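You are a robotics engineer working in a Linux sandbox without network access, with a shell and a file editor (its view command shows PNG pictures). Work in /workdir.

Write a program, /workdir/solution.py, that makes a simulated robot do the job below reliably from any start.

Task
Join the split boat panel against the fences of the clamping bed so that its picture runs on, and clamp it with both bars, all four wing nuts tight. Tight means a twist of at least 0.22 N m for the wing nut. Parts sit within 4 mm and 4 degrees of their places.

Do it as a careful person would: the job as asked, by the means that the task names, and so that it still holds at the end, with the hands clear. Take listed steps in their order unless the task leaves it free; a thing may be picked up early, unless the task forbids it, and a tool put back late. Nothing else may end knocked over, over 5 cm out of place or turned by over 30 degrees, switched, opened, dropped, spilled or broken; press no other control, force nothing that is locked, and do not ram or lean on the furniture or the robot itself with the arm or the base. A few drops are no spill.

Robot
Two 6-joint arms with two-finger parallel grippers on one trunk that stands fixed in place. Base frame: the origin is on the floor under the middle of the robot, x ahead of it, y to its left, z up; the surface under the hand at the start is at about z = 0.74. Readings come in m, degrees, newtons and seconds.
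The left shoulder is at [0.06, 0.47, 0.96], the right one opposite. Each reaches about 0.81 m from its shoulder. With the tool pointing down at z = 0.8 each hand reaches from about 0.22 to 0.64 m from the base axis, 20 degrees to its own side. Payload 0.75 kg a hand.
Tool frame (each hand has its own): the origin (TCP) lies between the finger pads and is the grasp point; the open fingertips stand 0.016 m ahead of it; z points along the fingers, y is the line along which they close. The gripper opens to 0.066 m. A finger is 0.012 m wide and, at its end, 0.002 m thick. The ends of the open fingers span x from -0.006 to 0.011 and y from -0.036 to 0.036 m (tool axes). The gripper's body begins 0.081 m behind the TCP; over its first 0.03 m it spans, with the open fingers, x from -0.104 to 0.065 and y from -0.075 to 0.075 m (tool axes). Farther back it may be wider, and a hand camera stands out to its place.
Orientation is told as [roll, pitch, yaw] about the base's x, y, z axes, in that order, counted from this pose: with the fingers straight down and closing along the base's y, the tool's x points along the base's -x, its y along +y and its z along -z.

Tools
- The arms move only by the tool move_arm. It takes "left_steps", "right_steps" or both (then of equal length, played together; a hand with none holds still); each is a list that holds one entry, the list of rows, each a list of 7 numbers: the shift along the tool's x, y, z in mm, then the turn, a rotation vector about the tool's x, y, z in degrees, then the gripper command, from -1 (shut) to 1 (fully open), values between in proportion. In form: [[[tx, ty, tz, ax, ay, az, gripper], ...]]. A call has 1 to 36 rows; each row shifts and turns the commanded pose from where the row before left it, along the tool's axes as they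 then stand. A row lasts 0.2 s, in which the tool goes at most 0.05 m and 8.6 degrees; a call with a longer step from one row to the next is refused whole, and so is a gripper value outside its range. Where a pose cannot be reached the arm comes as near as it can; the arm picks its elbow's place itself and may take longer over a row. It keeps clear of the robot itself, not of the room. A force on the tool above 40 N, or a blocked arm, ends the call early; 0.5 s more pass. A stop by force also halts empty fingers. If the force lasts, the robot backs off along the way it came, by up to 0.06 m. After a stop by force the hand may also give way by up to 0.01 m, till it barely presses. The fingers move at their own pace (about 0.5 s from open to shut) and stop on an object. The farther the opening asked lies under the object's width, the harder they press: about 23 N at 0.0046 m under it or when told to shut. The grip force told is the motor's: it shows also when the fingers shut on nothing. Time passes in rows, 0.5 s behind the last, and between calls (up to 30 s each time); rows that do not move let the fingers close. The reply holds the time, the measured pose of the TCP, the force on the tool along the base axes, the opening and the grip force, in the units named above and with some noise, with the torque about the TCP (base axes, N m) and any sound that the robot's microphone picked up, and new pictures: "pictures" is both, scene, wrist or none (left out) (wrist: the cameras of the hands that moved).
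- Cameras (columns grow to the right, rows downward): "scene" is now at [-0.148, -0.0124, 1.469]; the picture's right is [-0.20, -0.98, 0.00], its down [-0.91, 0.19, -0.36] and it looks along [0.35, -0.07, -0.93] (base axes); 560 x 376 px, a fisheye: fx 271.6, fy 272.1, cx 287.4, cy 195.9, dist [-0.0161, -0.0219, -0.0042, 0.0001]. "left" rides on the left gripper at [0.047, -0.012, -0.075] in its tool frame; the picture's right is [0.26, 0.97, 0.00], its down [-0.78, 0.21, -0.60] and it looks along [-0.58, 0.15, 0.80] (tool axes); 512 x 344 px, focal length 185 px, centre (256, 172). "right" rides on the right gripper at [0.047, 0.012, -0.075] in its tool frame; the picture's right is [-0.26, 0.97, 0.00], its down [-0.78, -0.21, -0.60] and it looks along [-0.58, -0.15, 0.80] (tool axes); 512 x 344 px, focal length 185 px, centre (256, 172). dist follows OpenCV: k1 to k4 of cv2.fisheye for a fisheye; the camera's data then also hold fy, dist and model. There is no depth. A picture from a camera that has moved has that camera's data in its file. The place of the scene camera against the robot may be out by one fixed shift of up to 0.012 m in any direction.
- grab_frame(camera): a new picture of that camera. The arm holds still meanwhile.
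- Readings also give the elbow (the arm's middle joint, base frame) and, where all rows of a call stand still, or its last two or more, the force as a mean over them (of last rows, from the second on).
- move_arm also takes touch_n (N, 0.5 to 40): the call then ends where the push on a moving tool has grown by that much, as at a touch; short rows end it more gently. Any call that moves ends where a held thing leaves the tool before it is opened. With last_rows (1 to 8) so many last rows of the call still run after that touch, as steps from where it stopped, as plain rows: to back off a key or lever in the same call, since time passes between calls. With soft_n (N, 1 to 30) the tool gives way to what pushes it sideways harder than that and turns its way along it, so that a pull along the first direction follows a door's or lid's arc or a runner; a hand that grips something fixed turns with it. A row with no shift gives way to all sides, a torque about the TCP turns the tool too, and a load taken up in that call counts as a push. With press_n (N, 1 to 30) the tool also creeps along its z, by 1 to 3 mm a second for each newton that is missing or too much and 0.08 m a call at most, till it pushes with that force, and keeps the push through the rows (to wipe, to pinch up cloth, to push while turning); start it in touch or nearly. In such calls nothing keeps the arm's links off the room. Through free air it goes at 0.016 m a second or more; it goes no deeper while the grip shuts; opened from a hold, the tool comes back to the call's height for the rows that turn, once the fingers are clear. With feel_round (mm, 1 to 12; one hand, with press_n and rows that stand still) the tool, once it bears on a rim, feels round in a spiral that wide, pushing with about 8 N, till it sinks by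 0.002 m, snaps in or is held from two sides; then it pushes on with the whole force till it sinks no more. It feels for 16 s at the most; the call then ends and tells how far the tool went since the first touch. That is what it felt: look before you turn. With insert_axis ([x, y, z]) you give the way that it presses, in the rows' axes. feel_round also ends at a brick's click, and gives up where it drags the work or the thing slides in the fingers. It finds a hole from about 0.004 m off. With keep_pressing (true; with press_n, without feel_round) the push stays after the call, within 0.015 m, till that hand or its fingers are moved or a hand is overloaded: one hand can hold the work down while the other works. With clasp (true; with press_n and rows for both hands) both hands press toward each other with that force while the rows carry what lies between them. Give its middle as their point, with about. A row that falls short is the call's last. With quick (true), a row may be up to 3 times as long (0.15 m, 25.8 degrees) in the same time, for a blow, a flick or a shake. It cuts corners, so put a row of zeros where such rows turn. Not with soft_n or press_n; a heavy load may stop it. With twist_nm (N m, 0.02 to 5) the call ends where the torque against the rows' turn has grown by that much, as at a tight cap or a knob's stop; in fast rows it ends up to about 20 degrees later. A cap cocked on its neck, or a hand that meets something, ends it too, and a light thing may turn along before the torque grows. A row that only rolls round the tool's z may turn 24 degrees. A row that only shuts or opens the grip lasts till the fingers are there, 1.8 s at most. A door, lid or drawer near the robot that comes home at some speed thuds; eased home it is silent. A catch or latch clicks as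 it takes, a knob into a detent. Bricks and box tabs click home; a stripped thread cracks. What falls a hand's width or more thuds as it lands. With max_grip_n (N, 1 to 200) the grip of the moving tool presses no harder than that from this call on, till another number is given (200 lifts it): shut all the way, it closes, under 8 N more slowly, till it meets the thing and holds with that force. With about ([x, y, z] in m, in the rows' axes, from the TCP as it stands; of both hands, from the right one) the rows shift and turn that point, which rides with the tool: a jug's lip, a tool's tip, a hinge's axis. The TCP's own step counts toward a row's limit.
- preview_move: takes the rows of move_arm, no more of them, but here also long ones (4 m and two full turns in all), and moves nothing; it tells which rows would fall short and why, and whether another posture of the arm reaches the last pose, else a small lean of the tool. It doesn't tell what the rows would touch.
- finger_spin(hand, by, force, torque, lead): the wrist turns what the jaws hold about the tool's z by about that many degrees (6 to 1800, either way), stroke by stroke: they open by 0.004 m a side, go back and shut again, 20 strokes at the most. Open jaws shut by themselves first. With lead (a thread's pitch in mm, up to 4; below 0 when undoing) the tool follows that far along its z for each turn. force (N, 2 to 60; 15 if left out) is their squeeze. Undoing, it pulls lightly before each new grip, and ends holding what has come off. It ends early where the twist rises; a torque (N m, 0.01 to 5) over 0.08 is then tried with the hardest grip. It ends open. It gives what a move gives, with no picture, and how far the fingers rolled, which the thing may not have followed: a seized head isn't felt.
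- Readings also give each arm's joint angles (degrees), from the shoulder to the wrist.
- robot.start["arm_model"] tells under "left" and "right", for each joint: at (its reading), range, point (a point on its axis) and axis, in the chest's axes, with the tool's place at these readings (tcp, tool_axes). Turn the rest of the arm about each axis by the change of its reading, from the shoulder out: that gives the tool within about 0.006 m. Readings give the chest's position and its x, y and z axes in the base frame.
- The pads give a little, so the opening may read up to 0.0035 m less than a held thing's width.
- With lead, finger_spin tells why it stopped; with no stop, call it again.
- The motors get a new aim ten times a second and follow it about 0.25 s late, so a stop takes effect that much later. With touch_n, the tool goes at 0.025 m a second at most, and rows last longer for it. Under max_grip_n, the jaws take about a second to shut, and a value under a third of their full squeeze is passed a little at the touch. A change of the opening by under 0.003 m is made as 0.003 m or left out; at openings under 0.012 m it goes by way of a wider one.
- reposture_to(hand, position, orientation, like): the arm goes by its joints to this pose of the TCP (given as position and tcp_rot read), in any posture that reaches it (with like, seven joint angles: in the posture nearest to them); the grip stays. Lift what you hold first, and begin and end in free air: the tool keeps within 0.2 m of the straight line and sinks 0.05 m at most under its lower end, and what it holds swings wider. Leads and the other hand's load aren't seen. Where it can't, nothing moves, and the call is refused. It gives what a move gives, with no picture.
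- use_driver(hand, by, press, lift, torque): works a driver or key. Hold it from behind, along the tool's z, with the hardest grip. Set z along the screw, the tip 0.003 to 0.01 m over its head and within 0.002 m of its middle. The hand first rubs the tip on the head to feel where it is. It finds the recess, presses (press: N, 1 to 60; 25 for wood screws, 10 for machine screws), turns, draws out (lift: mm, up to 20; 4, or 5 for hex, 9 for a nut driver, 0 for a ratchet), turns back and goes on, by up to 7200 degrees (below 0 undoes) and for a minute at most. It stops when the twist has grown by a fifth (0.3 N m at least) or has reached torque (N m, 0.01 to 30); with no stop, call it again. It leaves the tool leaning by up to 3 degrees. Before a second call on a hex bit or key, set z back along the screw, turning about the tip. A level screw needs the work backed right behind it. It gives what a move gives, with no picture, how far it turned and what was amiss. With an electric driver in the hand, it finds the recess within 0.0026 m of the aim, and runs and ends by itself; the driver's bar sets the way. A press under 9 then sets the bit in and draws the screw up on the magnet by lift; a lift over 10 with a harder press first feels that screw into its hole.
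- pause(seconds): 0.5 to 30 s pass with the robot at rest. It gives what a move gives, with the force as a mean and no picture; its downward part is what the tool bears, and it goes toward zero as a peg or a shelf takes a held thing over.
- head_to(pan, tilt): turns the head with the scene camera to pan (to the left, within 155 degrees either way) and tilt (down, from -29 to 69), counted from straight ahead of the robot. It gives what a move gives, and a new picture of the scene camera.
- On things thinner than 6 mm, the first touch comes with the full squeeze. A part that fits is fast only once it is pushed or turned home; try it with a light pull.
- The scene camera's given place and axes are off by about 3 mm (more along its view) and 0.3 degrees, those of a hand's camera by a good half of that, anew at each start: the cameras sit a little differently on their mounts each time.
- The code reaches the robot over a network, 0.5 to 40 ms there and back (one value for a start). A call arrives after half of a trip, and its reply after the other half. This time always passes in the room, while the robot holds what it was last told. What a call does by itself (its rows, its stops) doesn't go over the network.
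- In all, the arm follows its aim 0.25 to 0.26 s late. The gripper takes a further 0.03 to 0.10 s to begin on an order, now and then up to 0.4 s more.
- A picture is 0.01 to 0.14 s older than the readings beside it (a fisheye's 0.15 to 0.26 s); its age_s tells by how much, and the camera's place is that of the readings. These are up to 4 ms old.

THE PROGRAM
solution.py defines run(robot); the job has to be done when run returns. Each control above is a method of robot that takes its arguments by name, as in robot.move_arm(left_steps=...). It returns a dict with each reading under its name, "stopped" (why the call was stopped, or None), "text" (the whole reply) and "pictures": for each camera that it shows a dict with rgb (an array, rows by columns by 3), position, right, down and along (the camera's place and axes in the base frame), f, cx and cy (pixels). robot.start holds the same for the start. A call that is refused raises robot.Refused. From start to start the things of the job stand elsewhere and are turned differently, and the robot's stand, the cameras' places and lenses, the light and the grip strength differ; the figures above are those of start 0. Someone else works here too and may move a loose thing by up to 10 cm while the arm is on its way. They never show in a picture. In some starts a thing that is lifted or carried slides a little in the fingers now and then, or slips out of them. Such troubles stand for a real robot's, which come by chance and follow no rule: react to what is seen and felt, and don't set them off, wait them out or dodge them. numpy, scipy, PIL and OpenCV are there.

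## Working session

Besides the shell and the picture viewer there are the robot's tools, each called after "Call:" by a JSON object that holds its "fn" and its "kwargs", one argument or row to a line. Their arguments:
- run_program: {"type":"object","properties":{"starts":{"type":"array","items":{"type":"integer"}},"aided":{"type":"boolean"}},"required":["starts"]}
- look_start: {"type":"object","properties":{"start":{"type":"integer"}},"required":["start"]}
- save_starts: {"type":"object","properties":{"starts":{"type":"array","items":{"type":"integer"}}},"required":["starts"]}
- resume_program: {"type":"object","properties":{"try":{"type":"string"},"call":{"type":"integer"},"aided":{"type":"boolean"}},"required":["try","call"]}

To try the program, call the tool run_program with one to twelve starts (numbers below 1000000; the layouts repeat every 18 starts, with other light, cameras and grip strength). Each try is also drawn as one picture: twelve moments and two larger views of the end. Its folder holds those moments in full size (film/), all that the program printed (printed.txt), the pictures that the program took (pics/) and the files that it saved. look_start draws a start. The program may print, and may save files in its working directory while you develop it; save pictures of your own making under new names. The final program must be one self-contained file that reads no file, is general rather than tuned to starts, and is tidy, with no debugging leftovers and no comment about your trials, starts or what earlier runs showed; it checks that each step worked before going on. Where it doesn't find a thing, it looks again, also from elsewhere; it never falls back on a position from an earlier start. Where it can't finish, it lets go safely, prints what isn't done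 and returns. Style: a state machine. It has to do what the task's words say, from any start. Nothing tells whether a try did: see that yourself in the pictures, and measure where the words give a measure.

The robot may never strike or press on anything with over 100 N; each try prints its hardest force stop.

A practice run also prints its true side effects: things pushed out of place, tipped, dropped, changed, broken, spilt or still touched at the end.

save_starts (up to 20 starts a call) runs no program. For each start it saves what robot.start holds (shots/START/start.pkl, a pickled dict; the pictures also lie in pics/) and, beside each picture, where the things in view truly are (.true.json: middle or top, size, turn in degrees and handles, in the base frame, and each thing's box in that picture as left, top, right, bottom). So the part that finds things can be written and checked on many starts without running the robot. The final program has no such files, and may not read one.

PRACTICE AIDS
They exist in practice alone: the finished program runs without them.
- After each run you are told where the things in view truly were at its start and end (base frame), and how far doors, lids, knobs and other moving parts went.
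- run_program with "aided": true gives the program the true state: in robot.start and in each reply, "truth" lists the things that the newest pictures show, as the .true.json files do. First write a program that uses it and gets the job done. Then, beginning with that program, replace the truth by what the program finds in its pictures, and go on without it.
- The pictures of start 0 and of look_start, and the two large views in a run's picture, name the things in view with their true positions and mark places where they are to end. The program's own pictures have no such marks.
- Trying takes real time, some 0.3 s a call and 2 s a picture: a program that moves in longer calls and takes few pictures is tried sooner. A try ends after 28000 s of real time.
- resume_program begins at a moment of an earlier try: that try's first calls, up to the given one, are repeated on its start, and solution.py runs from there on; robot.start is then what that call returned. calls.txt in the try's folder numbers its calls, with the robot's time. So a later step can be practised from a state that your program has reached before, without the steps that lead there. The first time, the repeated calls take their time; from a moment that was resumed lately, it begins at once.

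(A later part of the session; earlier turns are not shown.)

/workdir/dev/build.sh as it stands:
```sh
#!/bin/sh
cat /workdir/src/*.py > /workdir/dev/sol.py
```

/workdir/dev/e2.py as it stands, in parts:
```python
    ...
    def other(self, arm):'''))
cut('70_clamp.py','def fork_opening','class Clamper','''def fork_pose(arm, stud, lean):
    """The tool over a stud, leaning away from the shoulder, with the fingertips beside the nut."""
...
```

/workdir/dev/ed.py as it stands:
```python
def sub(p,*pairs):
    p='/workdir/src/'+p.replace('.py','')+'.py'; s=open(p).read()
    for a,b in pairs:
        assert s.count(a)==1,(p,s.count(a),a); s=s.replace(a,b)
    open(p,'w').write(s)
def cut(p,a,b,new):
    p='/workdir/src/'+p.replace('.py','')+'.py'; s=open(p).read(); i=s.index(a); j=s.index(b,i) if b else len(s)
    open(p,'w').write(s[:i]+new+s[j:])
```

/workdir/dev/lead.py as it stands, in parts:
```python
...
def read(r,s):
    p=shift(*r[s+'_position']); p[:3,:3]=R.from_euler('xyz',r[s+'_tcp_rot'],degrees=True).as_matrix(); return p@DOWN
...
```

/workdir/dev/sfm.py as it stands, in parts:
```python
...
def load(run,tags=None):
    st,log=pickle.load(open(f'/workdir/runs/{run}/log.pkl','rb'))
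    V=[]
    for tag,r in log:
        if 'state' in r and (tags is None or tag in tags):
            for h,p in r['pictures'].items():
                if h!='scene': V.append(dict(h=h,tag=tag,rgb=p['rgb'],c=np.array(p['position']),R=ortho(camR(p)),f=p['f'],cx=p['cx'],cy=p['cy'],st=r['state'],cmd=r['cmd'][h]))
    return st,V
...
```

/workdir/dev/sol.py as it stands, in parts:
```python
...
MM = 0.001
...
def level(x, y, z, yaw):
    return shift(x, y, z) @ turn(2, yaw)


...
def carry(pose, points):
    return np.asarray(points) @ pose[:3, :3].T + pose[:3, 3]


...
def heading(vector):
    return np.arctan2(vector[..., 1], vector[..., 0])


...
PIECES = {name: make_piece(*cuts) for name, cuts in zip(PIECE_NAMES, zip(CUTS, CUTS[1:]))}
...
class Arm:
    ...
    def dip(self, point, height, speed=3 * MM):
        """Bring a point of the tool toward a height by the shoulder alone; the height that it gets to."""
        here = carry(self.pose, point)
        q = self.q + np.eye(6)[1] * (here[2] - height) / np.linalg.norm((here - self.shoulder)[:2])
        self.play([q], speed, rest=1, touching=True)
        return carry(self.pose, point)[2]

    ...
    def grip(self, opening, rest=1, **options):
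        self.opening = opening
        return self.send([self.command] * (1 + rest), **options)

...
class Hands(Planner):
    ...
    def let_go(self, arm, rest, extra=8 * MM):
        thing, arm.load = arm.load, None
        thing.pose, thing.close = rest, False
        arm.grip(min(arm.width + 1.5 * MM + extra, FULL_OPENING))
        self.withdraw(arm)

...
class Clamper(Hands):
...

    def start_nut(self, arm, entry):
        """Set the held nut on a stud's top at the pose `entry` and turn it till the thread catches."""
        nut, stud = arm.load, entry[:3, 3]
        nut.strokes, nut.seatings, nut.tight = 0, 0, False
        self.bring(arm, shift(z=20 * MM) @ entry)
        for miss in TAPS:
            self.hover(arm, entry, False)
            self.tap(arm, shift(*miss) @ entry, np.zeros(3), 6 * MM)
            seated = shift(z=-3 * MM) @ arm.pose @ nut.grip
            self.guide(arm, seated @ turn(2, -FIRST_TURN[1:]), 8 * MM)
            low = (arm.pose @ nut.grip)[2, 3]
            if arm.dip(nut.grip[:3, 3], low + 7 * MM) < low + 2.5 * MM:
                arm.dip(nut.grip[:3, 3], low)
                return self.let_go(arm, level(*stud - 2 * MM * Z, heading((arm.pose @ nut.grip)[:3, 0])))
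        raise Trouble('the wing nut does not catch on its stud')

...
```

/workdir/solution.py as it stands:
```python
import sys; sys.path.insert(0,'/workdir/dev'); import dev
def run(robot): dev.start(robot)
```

```bash
cd /workdir; cp -r src src_bak9; cd dev; cat > /tmp/e.py <<'E'
from ed import *
sub('70_clamp',
("""            low = (arm.pose @ nut.grip)[2, 3]
            if arm.dip(nut.grip[:3, 3], low + 7 * MM) < low + 2.5 * MM:
                arm.dip(nut.grip[:3, 3], low)
                return self.let_go(arm, level(*stud - 2 * MM * Z, heading((arm.pose @ nut.grip)[:3, 0])))
""","""            if self.has_caught(arm, stud):
                return self.let_go(arm, level(*stud - 2 * MM * Z, heading((arm.pose @ nut.grip)[:3, 0])))
"""),
("""    def start_nut(self, arm, entry):
""","""    def has_caught(self, arm, stud):
        \"\"\"Whether the held nut is in line with a stud and stays there under a light pull.\"\"\"
        spot = arm.load.grip[:3, 3]
        place = carry(arm.pose, spot)
        rise = arm.dip(spot, place[2] + 7 * MM) - place[2]
        if rise + np.linalg.norm((place - stud)[:2]) > 4.5 * MM:
            return False
        arm.dip(spot, place[2])
        return True

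    def start_nut(self, arm, entry):
"""))
E
python3 - < /tmp/e.py; cd ..; sh dev/build.sh; cat src/50_cell.py src/55_keep.py src/60_plan.py
```

```text
# ----------------------------------------------------------------------------- moving and seeing

TABLE_HEIGHT = 0.74
WIDE_SEARCH = (7, 5, 3, 2, 1, 1)                # scales of a fit from a rough guess
LEVERS = np.array([3, 3, 2, 1.2, 1.2, 0.6])     # how much each joint moves the hand


@dataclass(eq=False)
class Thing:
    """A loose part."""
    name: str
    model: Model
    pose: np.ndarray = None     # where it was last seen or put
    known: bool = False         # it is believed to be there still
    close: bool = False         # that has been seen from close by
    grip: np.ndarray = None     # its pose in the tool's frame, while it is held
    troubles: int = 0           # how often a step with it has gone wrong
    pushes: int = 0             # how often a piece has been pushed since it was laid
    checks: int = 0             # how often it has been measured at its place
    strokes: int = 0            # how often a nut has been given half a turn
    seatings: int = 0           # how often a nut has been turned till it was tight
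    tight: bool = False


class Cell:
    """The two arms and what is known of the bench: moves that keep clear, looks and calibration."""

    def __init__(self, robot, things):
        self.robot = robot
        self.arms = [Arm(robot, 'left'), Arm(robot, 'right')]
        self.things, self.table = things, ORIGIN
        self.cloth_give = 0     # how much nearer to the soft cloth a hand may come for a thing that is hard to get
        self.set_base(shift(-0.6, 0, -TABLE_HEIGHT - BOARD_DROP * MM))

    def set_base(self, pose):
        self.base = pose
        for arm in self.arms:
            arm.base = pose

    @property
    def bed_place(self):
        """How far ahead of the robot and to its left the bed stands."""
        return inverse(self.base)[:2, 3]

    def other(self, arm):
        return self.arms[arm is self.arms[0]]

    def nearest_arm(self, point):
        return min(self.arms, key=lambda arm: np.linalg.norm(arm.shoulder - point))

    def placed(self, *but):
        """The bench and the things whose places are known, as (model, pose)."""
        for arm in self.arms:
            if arm.load:
                arm.load.pose = arm.pose @ arm.load.grip
        return [(BENCH, ORIGIN)] + [(thing.model, thing.pose) for thing in self.things
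                                    if thing.known and thing not in but]

    def doubted(self, *but):
        """The things that may lie where they were last seen or put, as (model, pose)."""
        return [(thing.model, thing.pose) for thing in self.things
                if thing.pose is not None and not thing.known and thing not in but]

    def scenery(self, *but):
        """What is placed, the table with what stands on it, and the robot's own body."""
        cloth = CLOTH, self.table @ shift(y=self.cloth_give)
        return self.placed(*but) + [(TABLE, self.table), (CARD, self.table), cloth, (BODY, self.base)]

    def obstacles(self, arm):
        other = self.other(arm)
        return self.scenery(arm.load) + other.parts(other.q)

    def route(self, arm, goal):
        """A clear way to joint angles, as a list of joint angles; None if none is found."""
        obstacles, load = self.obstacles(arm), arm.load and (arm.load.model, arm.load.grip)

        def rise(q):
            way, rooms = [], []
            while q is not None and len(way) < 7 and all(rooms[0] - 4 * MM < room < 24 * MM for room in rooms):
                way.append(q)
                rooms.append(arm.room(q, obstacles, load=load))
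                q = arm.joints(shift(z=10 * MM) @ arm.tool(q), 0.0)
            best = np.argmax(rooms + np.arange(len(way)) * 0.5 * MM)
            return way[:best + 1], (arm.tool(way[best]), rooms[best])

        def clear(a, b, enough):
            for q in np.linspace(a, b, 2 + int(np.abs((b - a) * LEVERS).max() / (5 * DEG))):
                needed = min(room - 2 * MM + 0.15 * apart(arm.tool(q), end)[0] for end, room in ends)
                if arm.room(q, obstacles, load=load) < min(needed, enough):
                    return False
            return True

        def raised(q, angle):
            return np.minimum(q + np.array([0, -1, 0.3, 0, 0.4, 0]) * angle * DEG, arm.linkage.high - 2 * DEG)

        (up, down), ends = zip(rise(arm.q), rise(goal))
        lifts = (0, 0), (8, 8), (16, 16), (25, 25), (0, 16), (16, 0), (40, 40)
        for enough, (first, second) in itertools.product((20 * MM, 9 * MM), lifts):
            way = [up[-1], raised(up[-1], first), raised(down[-1], second), down[-1]]
            if all(clear(a, b, enough) for a, b in zip(way, way[1:])):
                return up[1:] + way[1:3] + down[::-1]
        return None

    def travel(self, arm, goal, rest=1):
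        arm.base = self.base
        way = None if goal is None else self.route(arm, goal)
        if way is None:
            raise Trouble(f'no clear way for the {arm.side} arm')
        if arm.play(way, rest=rest)['stopped'] or apart(arm.pose, arm.tool(goal))[0] > 30 * MM:
            raise Trouble(f'the {arm.side} arm was held up on its way')

    def park(self, arm):
        goal = arm.linkage.backward(aim(arm.linkage.shoulder + (0.3, 0, 0.05), 0, 0))
        if np.abs(goal - arm.q)[:5].max() > 5 * DEG:
            self.travel(arm, np.r_[goal[:5], np.clip(arm.q[5], -2, 2)])

    def call_on(self, arm):
        """Make room for an arm."""
        self.park(self.other(arm))
        return arm

    def viewpoints(self, arm, point, distances, leans=(0, 15, 30, 45, 60), row=70):
        """Joint angles from which the hand camera sees a point over the fingertips."""
        ray = unit(arm.camera[:3, :3] @ (0, (row - 172) / 185, 1))
        outward = heading(point - arm.shoulder)
        found = []
        for distance, lean, roll in itertools.product(distances, leans, range(-180, 180, 30)):
            for azimuth in (0, -50, 50) if lean else (0,):
                pose = aim(point, outward + azimuth * DEG, lean * DEG, (roll + azimuth) * DEG)
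                found.append(arm.joints(pose @ shift(*(-ray * distance - arm.camera[:3, 3])), 6 * DEG))
        return [q for q in found if q is not None]

    def look_at(self, arm, point, distance, unlike=(), wary=False, span=np.zeros(3)):
        """A picture of a point from well above, and from another side than in the views `unlike`.

        The direction `span` is to run across the picture, which is wider than high.
        """
        def cost(q):
            eye = arm.eye(arm.tool(q))
            way = unit(eye[:3, 3] - point)
            alike = max((way @ unit(view.pose[:3, 3] - point) for view in unlike), default=0)
            travel = np.abs((q - arm.q) * LEVERS).max()
            return 3 * (1 - way[2]) + 15 * max(alike - 0.85, 0) + 0.25 * travel - (eye[:3, 0] @ span) ** 2

        obstacles = self.obstacles(arm) + [(UNSEEN, ORIGIN)] * wary
        for farther in (1, 1.4, 2):
            for q in sorted(self.viewpoints(arm, point, [distance * farther]), key=cost):
                if arm.room(q, obstacles, FULL_OPENING) > 20 * MM and self.route(arm, q):
                    self.travel(arm, q, rest=2)
                    if arm.opening < FULL_OPENING:
                        arm.grip(FULL_OPENING)
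                    return self.look(arm)
        raise Trouble(f'the {arm.side} camera has no place to look from')

    def look(self, arm):
        """A picture, with its light and colour cast judged from the bench."""
        other = self.other(arm)
        view = arm.look(other.parts(other.q))
        pixels = np.stack(np.meshgrid(np.arange(4, 512, 8.0), np.arange(4, 344, 8.0)), -1)
        _, colours, which = cast(self.placed(), view.pose[:3, 3], view.rays(pixels))
        bare = (which == 0) & view.shows(pixels).ravel()
        if bare.sum() > 60:
            arm.tint = np.median(tone(view.sample(pixels, 2.0)).reshape(-1, 3)[bare] - tone(colours[bare]), 0)
        view.tint = arm.tint
        return view

    def find_bench(self):
        """The bench's rough pose in the robot's frame, from the scene camera."""
        for arm in self.arms:
            self.park(arm)
        for pan, tilt in ((0, 45), (25, 55), (-25, 35)):
            view = View(self.robot.head_to(pan=pan, tilt=tilt)['pictures']['scene'])
            chart = Chart([view], shift(0.55, 0, TABLE_HEIGHT + 30 * MM), (0.4, 0.6), 5 * MM)
            score, pose = chart.correlate(self.placed(), (0.14, 0.17), np.arange(-30, 31, 3) * DEG)
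            if score > 0.36:
                return pose @ shift(z=-18 * MM)
        raise Trouble('the clamping bed is not to be seen')

    def calibrate(self, count=9):
        """Find the bench's place and the errors of the arms' readings from pictures, and return these."""
        sightings = []
        for arm in self.arms:
            self.call_on(arm)
            obstacles = self.obstacles(arm) + [(UNSEEN, ORIGIN)]
            free = np.array([q for q in self.viewpoints(arm, np.zeros(3), (0.25, 0.33))
                             if unit(arm.eye(arm.tool(q))[:3, 3])[2] > 0.68 and arm.room(q, obstacles) > 28 * MM])
            chosen = [min(free, key=lambda q: arm.eye(arm.tool(q))[2, 2])]
            while len(chosen) < count:
                spread = np.linalg.norm((free[:, None] - chosen) * LEVERS, axis=2).min(1)
                chosen.append(free[spread.argmax()])
            for q in chosen[:1] + sorted(chosen[1:], key=lambda q: q[5]):
                self.travel(arm, q, rest=2)
                view = self.look(arm)
                fit = fit_pose([view], BENCH, ORIGIN, belief(30, 5), scales=WIDE_SEARCH)
                if fit.share > 0.35:
                    sightings.append((arm, view, inverse(view.pose) @ fit.pose, fit.information))
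                    self.adjust(sightings)
            if sum(seen_by is arm for seen_by, *_ in sightings) < count / 2:
                raise Trouble(f'the {arm.side} camera does not make out the bed')
        for arm, view, *_ in sightings:
            view.pose = self.base @ arm.camera_pose(view, arm.offsets, arm.mount)
        return [view for _, view, *_ in sightings]

    def adjust(self, sightings):
        """The least-squares calibration."""
        floor = np.diag(np.r_[[0.2 * MM] * 3, [0.04 * DEG] * 3] ** 2)
        weights = [np.linalg.inv(np.linalg.cholesky(np.linalg.inv(information + np.eye(6)) + floor))
                   for *_, information in sightings]
        doubt = np.r_[OFFSET_DOUBT, MOUNT_DOUBT, OFFSET_DOUBT, MOUNT_DOUBT, 0.03, 0.03, 0.005, 0.008, 0.008, 0.1]
        known = np.r_[np.ravel([(arm.offsets, arm.mount) for arm in self.arms]), to_six(inverse(self.base))]
        prior = np.r_[np.zeros(24), known[24:26], TABLE_HEIGHT + BOARD_DROP * MM, 0, 0, known[29]]

        def misfits(values):
            values = prior + values * doubt
            errors = []
            for (arm, view, seen, _), weight in zip(sightings, weights):
                offsets, mount = values[:24].reshape(2, 2, 6)[self.arms.index(arm)]
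                expected = inverse(arm.camera_pose(view, offsets, mount)) @ to_pose(values[24:])
                errors.append(weight @ to_six(inverse(seen) @ expected))
            return np.array(errors)

        def robust(values):
            errors = misfits(values)
            return np.r_[(errors / (1 + np.mean(errors ** 2, 1, keepdims=True) / 4) ** 0.25).ravel(), values]

        best = least_squares(robust, (known - prior) / doubt, method='lm', ftol=1e-4).x
        values = prior + best * doubt
        for arm, (offsets, mount) in zip(self.arms, values[:24].reshape(2, 2, 6)):
            arm.offsets, arm.mount = offsets, mount
        self.set_base(inverse(to_pose(values[24:])))


# ------------------------------------------------------------------------ keeping track of things

SURVEY = np.array([(0, 60, 40), (-150, 170, 10), (0, 250, 10), (60, 400, 10), (-90, 400, 10)]) * MM


def canonical(model, pose):
    """Of a bar's or a nut's two like poses, the one with its y or z axis up."""
    if model is BAR and pose[2, 1] + pose[2, 2] < 0:
        return pose @ turn(0, np.pi)
    return pose @ turn(2, np.pi) if model is NUT and pose[2, 1] < 0 else pose


def middle_of(thing):
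    return carry(thing.pose, NUT_MIDDLE if thing.model is NUT else np.zeros(3))


def is_on_board(thing):
    return BOARD.gap(middle_of(thing) * (1, 1, 0)) <= 0


def seat_under(bar):
    """NEAR or FAR if a bar is on those studs; None for a loose one."""
    if bar.known and abs(bar.pose[0, 0]) < 0.03 and bar.pose[2, 3] < (STUD_TOP + 5) * MM:
        return next((x for x in (NEAR, FAR) if np.linalg.norm(bar.pose[:2, 3] / MM - (x, 0)) < 4), None)
    return None


class Lookout(Cell):
    """Finds the loose things and measures where they are."""

    def accept(self, thing, fits, least):
        """Take the best fit that is not some other thing.  A doubtful one is only noted as a place to look at."""
        taken = [middle_of(other) for other in self.things if other.known]
        for fit in sorted(fits, key=lambda fit: -fit.worth):
            find = Thing(thing.name, thing.model, canonical(thing.model, fit.pose))
            if fit.worth > least - 0.35 and all(np.linalg.norm(middle_of(find) - spot) > 16 * MM for spot in taken):
                thing.pose, thing.known = find.pose, fit.worth > least
                return

    def identify(self, views, things):
        """Look for things anywhere in these pictures, the plain finds first."""
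        for least, thing in itertools.product((0.62, 0.38), things):
            if not thing.known and thing.model is not NUT:
                self.accept(thing, fit_long(views, thing.model, self.placed()), least)
        nuts, fits = [thing for thing in things if thing.model is NUT and not thing.known], []
        for spot in nut_spots(views, self.placed())[:12] if nuts else ():
            fits += fit_nut(views, spot, self.placed())
            self.accept(nuts[0], fits, 1.0)
            if not (nuts := [nut for nut in nuts if not nut.known]):
                break

    def survey(self, things, views=(), offset=np.zeros(3)):
        """Look over the whole work place for things."""
        views = list(views)
        for arm, side in zip(self.arms, (1, -1)):
            self.call_on(arm)
            for point in SURVEY:
                views.append(self.look_at(arm, (point + offset) * (1, side, 1), 0.24, views[-1:], wary=True))
        self.identify(views, things)

    def inspect(self, thing, distance, count=2, wary=False):
        """Look for a thing around its last place, from several sides."""
        point = middle_of(thing)
        point[2] = from_above(self.placed(thing), point)[0] + 10 * MM
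        arm, views = self.call_on(self.nearest_arm(point)), []
        for _ in range(count):
            views.append(self.look_at(arm, point, distance, views, wary, thing.pose[:3, 0] * (thing.model is not NUT)))
        thing.known = False
        self.identify(views, [thing])
        thing.close = thing.known and not wary
< truncated lines 303-310 >
            if thing.known:
                return
        raise Trouble(f'the {thing.name} is not to be seen')

    def lose(self, thing):
        thing.known = False
        raise Trouble(f'the {thing.name} is not where it was')

    def track(self, thing, views, millimetres=(5, 5, 1.5), degrees=(2, 1, 3)):
        """Measure a thing that should lie near its known place, with doubts along its level axes; whether it does."""
        level_axes = level(*thing.pose[:3, 3], heading(thing.pose[:3, 0]))
        prior = belief(millimetres, degrees, inverse(level_axes) @ thing.pose)
        scales = (3, 2, 1, 1) if max(millimetres) > 3 else (2, 1, 1)
        fit = fit_pose(views, thing.model, thing.pose, prior, self.placed(thing), scales)
        share = fit.share if seat_under(thing) else min(fit.share, fit.ends)
        if found := share > (0.5 if thing.model.shiny else 0.28) and fit.count > 40:
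            thing.pose = fit.pose
        return found

    def check(self, things, millimetres, degrees):
        """Measure things that have been put on the bed, from other sides too if need be; those that don't show."""
        point = np.mean([thing.pose[:3, 3] for thing in things], 0)
        arm, views = min(self.arms, key=lambda arm: np.linalg.norm(arm.pose[:3, 3] - point)), []
        while things and len(views) < 3:
            views.append(self.register(arm, self.look_at(self.call_on(arm), point, 0.2, views)))
            for thing in things:
                thing.close = self.track(thing, views, millimetres, degrees)
            things = [thing for thing in things if not thing.close]
        return things

    def register(self, arm, view):
        """Trim an arm's calibration, till it next travels, so that the bed is where a picture shows it."""
        about_eye = inverse(view.pose)
        prior = np.linalg.inv(sum(np.linalg.inv(part) for part in (belief((1.8, 1.8, 0.3), 0.1), belief(0.2, 0.4, about_eye))))
        fit = fit_pose([view], BENCH, ORIGIN, prior, self.placed()[1:])
        if fit.count > 25 and fit.share > 0.25:
            arm.base, view.pose = inverse(fit.pose) @ arm.base, inverse(fit.pose) @ view.pose
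            self.base = blend(self.base, shift(*(arm.base @ inverse(self.base))[:2, 3]) @ self.base, 0.3)
        elif fit.count > 25 and BED.gap(arm.pose[:3, 3] * (1, 1, 0)) <= 0:
            raise Trouble('the bed is not where it should be')
        return view

    def follow_bench(self, motion):
        """Note that the work board has slid; what lies beside it on the table has stayed behind."""
        back = inverse(level(*motion[:2, 3], 0, heading(motion[:3, 0])))
        self.set_base(back @ self.base)
        self.table = back @ self.table
        for thing in self.things:
            if thing.pose is not None and not is_on_board(thing):
                thing.pose = back @ thing.pose

    def check_bench(self):
        """See where the bench stands now.  If it is not near its place, the scene camera looks for it."""
        for _ in range(2):
            view = self.look_at(self.call_on(self.nearest_arm(np.zeros(3))), np.zeros(3), 0.25)
            fits = [fit_pose([view], BENCH, ORIGIN, belief((20, 20, 1), (0.3, 0.3, 4)), self.placed()[1:], WIDE_SEARCH[k:])
                    for k in range(4)]
            fit = max(fits, key=lambda fit: fit.share)
            if fit.share > 0.35:
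                return self.follow_bench(fit.pose)
            self.follow_bench(self.base @ self.find_bench())
        raise Trouble('the bed is not where it should be')

    def measure_grip(self, arm, helped=False):
        """See how the load sits between the fingers; the other hand's camera may help."""
        thing = arm.load
        views = [self.register(each, self.look(each)) for each in [arm] + [self.other(arm)] * helped]
        doubts = (4, 1, 4), (1.5, 8, 6 if thing.model is NUT else 1.5)
        fits, least = [], 0.42 if thing.model.shiny else 0.22
        for angle, along in ((0, 0), (15, 0), (-15, 0), (0, 12), (0, -12), (30, 0), (-30, 0)):
            grip = shift(*PAD + along * MM * X) @ turn(1, angle * DEG) @ shift(*-PAD) @ thing.grip
            fits.append(fit_pose(views, thing.model, arm.pose @ grip, belief(*doubts, shift(*-PAD) @ grip),
                                 self.placed(thing), (4, 3, 2, 1, 1)))
            if min(fits[-1].share, fits[-1].ends) > least + 0.22:
                break
        best = max(fits, key=lambda fit: fit.share + fit.ends - np.dot(apart(fit.pose, thing.pose), (8, 0.3)))
        if best.share < least:
            raise Trouble(f'the {thing.name} is not in the fingers as it should be')
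        thing.grip = inverse(arm.pose) @ best.pose


# ------------------------------------------------------------------------------------ planning

APPROACH = 50 * MM       # how far back along the fingers the hand comes in from
HOVER = 30 * MM          # how far over its place a load is measured
PLAYS = ((20 * MM, 0), (13 * MM, 0), (7 * MM, 0.7))     # how much wider than a thing the fingers open, and the cost
WEDGING = 10             # the cost of a fit so tight that the fingers touch what lies around
NUT_SKEWS = [turn(0, a * DEG) @ turn(1, b * DEG) for a in (0, 25, -25) for b in (0, 18, -18)]
LONG_SKEWS = turn(0, np.array([0, 12, -12, 22, -22]) * DEG)


@dataclass
class Hold:
    """A way to hold a thing: the tool's pose in its frame.  Only a firm hold takes it to its place."""
    pose: np.ndarray
    width: float
    cost: float
    firm: bool
    skew: np.ndarray = field(default_factory=ORIGIN.copy)

    @property
    def onset(self):
        """The tool's pose before the fingers close.  A thing that is taken askew turns in them."""
        pad = carry(self.pose, PAD)
        return shift(*pad) @ self.skew @ shift(*-pad) @ self.pose


@dataclass
class Transfer:
    """One pick and place.  The thing is let go at `release`; on a relay it comes to lie at `rest`."""
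    arm: Arm
    hold: Hold
    release: np.ndarray
    rest: np.ndarray


@functools.cache
def holds_of(model):
    def about(place, width, most, cost=0.0, firm=True, back=0):
        return [Hold(place @ turn(1, np.pi - lean * DEG) @ turn(2, flip) @ shift(*-PAD - back * MM * Z), width, cost, firm)
                for lean in range(-most, most + 1, 10) for flip in (0, np.pi)]

    if model is NUT:
        by_boss = about(ORIGIN, 18.6 * MM, 60)
        for hold in by_boss:
            hold.pose[2, 3] += 2.8 * MM - carry(hold.pose, FINGERS[1].corners)[:, 2].min()
        by_wing_tips = about(level(0, 0, 18 * MM, np.pi / 2), 42 * MM, 140, firm=False)
        by_faces = [about(shift(z=5.5 * MM) @ turn(0, -np.pi / 2), 11 * MM, 50, 0.5 + 0.1 * back, False, back)
                    for back in (1, 4.5)]
        return sum(by_faces, by_boss + by_wing_tips)
    holds = []
    for roll in (0, np.pi / 2) if model is BAR else (0,):
        x, y, z = carry(turn(0, roll), model.corners).T
        ends = [x.min(), x.max()]
        left, right = ([side(y[x * end > 0]) for end in ends] for side in (np.max, np.min))
        middles = np.add(left, right) / 2
        for along in np.array([0, -15, 15, -30, 30, -45, 45]) * MM:
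            place = level(along, np.interp(along, ends, middles), z.max() - 8 * MM, np.diff(middles)[0] / np.ptp(x))
            holds += about(turn(0, -roll) @ place, np.interp(along, ends, np.subtract(left, right)), 60,
                           (along / (30 * MM)) ** 2, firm=not roll)
    return holds


def relays(thing, others):
    """Free flat places for a thing to wait at: (release pose, resting pose, cost)."""
    model = thing.model
    if model is NUT:
        xs, ys, step = (-150, -80, 0), (-330, -260, -195, -60, 0, 60, 195, 260, 330), 30
        half, rim, ways = np.array([24, 24]) * MM, 10 * MM, [(tilt, 0) for tilt in (0, -12, 12, -24, 24)] + [(90, 90)]
    else:
        xs, ys, step = (-150, -110, -70, -35, 0), (-300, -240, *range(-200, 201, 25), 240, 300), 15
        half, rim, ways = model.high[:2], 9 * MM, [(0, 0)]
        if model is BAR and abs(thing.pose[2, 2]) < 0.7:
            ways += [(36, 0), (144, 0)]
    x, y, yaw = every(xs, ys, range(0, 360, step))
    places = level(x * MM, y * MM, 0, yaw * DEG)
    chart = Chart([], ORIGIN, SEARCHED, 3 * MM)
    relief = from_above(others, chart.spots)[0]

    def heights(reach):
        grid = every(*(np.linspace(-r, r, 2 + int(r / (2 * MM))) for r in reach)).T
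        cells = (places[:, None, :2, 3] + grid @ places[:, :2, :2].transpose(0, 2, 1) + SEARCHED) / chart.cell
        return relief[tuple(np.moveaxis(cells.round().astype(int), -1, 0))]

    tops = heights(half + rim).max(1)
    free = (heights(np.minimum(half * 0.6, 14 * MM)).min(1) > tops - 1.5 * MM) & (tops > -1 * MM) & (tops < 45 * MM)
    overhang = np.mean(heights(half) < tops[:, None] - 1.5 * MM, 1)
    found = []
    for place, top, loose in zip(places[free], tops[free], overhang[free]):
        cost = np.linalg.norm(place[:2, 3] - thing.pose[:2, 3]) + 10 * top + 2 * loose
        for tilts in np.array(ways) * DEG:
            poses = [place @ shift(z=top - carry(stance, model.corners)[:, 2].min()) @ stance for stance in turn(0, tilts)]
            found.append((*poses, cost + 4 * np.sin(tilts[0] - tilts[1]) ** 2))
    return found


class Planner(Lookout):
    """Chooses arms, holds and relays that bring a thing to its place."""

    def play_room(self, arm, thing, pose, hold):
        """How much wider than a thing the fingers can open around it, and the cost of so tight a fit.

        The fingertips may graze what the thing rests on.  Without room for the hand the cost is infinite.
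        """
        tool, scenery = pose @ hold.onset, self.scenery(thing)
        way_in = [arm.joints(tool @ shift(z=-back)) for back in (0, APPROACH / 3, APPROACH)]
        way_up = [arm.joints(shift(z=height) @ tool) for height in (HOVER / 2, HOVER)]
        if any(q is None for q in way_in + way_up):
            return 0, np.inf
        sunk = np.clip(-clearance(carry(pose, thing.model.corners), scenery), 0, 4 * MM)
        scenery = [(model, shift(z=-sunk - 1.5 * MM) @ place) for model, place in scenery]
        if thing.name in PIECES and pose is not thing.pose:
            scenery.append((STUD_ZONES, ORIGIN))
        if clearance(carry(tool, PALM.skin), scenery) < 4 * MM:
            return 0, np.inf
        above, tight = min(arm.room(q, scenery, hold.width) for q in way_up), []
        for extra, cost in PLAYS:
            opening = min(hold.width + extra, FULL_OPENING)
            room = min(above, *(arm.room(q, scenery + [(thing.model, pose)], opening) for q in way_in))
            if room > 1.5 * MM:
                return extra, cost
            tight.append((room, extra))
        room, extra = max(tight)
        return (extra, WEDGING - 2 * room / MM) if room > -2.5 * MM else (0, np.inf)

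    def strains(self, thing, poses):
        """How awkward each hold is for each arm, with a thing at each of these poses."""
        tools = np.array([hold.pose for hold in holds_of(thing.model)])
        table = np.zeros((2, len(poses), len(tools)), np.float32)
        for first in range(0, len(poses), 40):
            part = np.array(poses[first:first + 40])[:, None]
            tool = part @ tools
            bottom, hand_bottom = ((pose[..., 2, :3] @ model.corners.T).min(-1) + pose[..., 2, 3]
                                   for pose, model in ((part, thing.model), (tool, PALM)))
            possible = (hand_bottom > bottom + 4 * MM) & (tool[..., 2, 2] < -np.cos(62 * DEG))
            for arm, rows in zip(self.arms, table[:, first:first + 40]):
                sight = tool[possible][:, 2, :3] @ unit(arm.camera[:3, 3] - PAD)
                rows[:], rows[possible] = np.inf, arm.strain(tool[possible]) + 0.8 * (1 - sight)
        return table

    def onsets(self, thing):
        """For each arm and hold, the cost of taking a thing as it lies, and the hold with the skew that it needs."""
        holds = holds_of(thing.model)
        costs, skewed = np.full((2, len(holds)), np.inf), {}
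        for skew in NUT_SKEWS if thing.model is NUT else LONG_SKEWS:
            strains = self.strains(thing, [thing.pose @ skew])[:, 0] + apart(skew, ORIGIN)[1] / (7 * DEG)
            for a, h in np.argwhere(strains < costs):
                hold = replace(holds[h], skew=skew)
                cost = strains[a, h] + self.play_room(self.arms[a], thing, thing.pose, hold)[1]
                if cost < costs[a, h]:
                    costs[a, h], skewed[a, h] = cost, hold
            if costs.min() < 5:
                break
        return costs, skewed

    def plan(self, thing, goals):
        """The cost and the transfers of the easiest way to one of the goals.

        A goal is a list of poses through which the thing is led in one hold, and a cost.
        After repeated troubles with a thing, chance has a say, so that other holds are tried.
        """
        holds = holds_of(thing.model)
        places = relays(thing, self.placed(thing) + self.doubted(thing))
        releases, rests, costs = zip(*((way[0], None, cost) for way, cost in goals), *places)
        starts = (thing.pose, *rests[len(goals):])
        put = self.strains(thing, releases)
        worst = np.max([self.strains(thing, poses) for poses in zip(*(way for way, _ in goals))], 0)
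        put[:, :len(goals)] += np.where([hold.firm for hold in holds], 0.5 * worst, np.inf)
        put += np.float32(costs)[:, None]
        get = self.strains(thing, starts)
        get[:, 0], skewed = self.onsets(thing)
        get += np.float32([4 + hold.cost for hold in holds])
        get += np.clip(thing.troubles - 1, 0, 3) * np.random.default_rng(thing.troubles).random(get[:, :1].shape)

        @functools.cache
        def roomy(taking, a, k, h):
            table, poses = (get, starts) if taking else (put, releases)
            if self.play_room(self.arms[a], thing, poses[k], holds[h])[1] > 1:
                table[a, k, h] = np.inf
            return np.isfinite(table[a, k, h])

        for _ in range(600):
            ahead = np.where(np.arange(len(releases)) < len(goals), 0, np.inf).astype(np.float32)
            for _ in range(4):
                onward = put + ahead[:, None]
                totals = get + onward.min(1)[:, None]
                ahead[len(goals):] = totals.min((0, 2))[1:]
            if not np.isfinite(totals[:, 0].min()):
                break
            steps, start = [], 0
            while len(steps) < 4:
                a, h = np.unravel_index(totals[:, start].argmin(), totals[:, start].shape)
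                k = onward[a, :, h].argmin()
                if not (start == 0 or roomy(True, a, start, h)) & roomy(False, a, k, h):
                    break
                steps.append(Transfer(self.arms[a], holds[h] if start else skewed[a, h], releases[k], rests[k]))
                if k < len(goals):
                    return totals[:, 0].min(), steps
                start = k - len(goals) + 1
        return np.inf, []
```

```bash
cd /workdir/dev; grep -n "STUD_ZONES" ../src/*.py | cut -c1-220; cat > /tmp/e.py <<'E'
from ed import *
sub('60_plan',
("""        if thing.name in PIECES and pose is not thing.pose:
""","""        if thing.name in PIECES and pose is not thing.pose:     # a place to set a piece down at
"""))
E
python3 - < /tmp/e.py; cd ..; sh dev/build.sh; cp dev/sol.py solution.py; python3 -c "import solution; print(len(open('solution.py').read().split('\n')))"
```

```text
../src/20_things.py:140:STUD_ZONES = Model([Solid(slab(ring(x, y, 8, 8), BED_TOP, STUD_TOP + 4)) for x, y in STUDS], spacing=500)
../src/60_plan.py:112:            scenery.append((STUD_ZONES, ORIGIN))
2385
```

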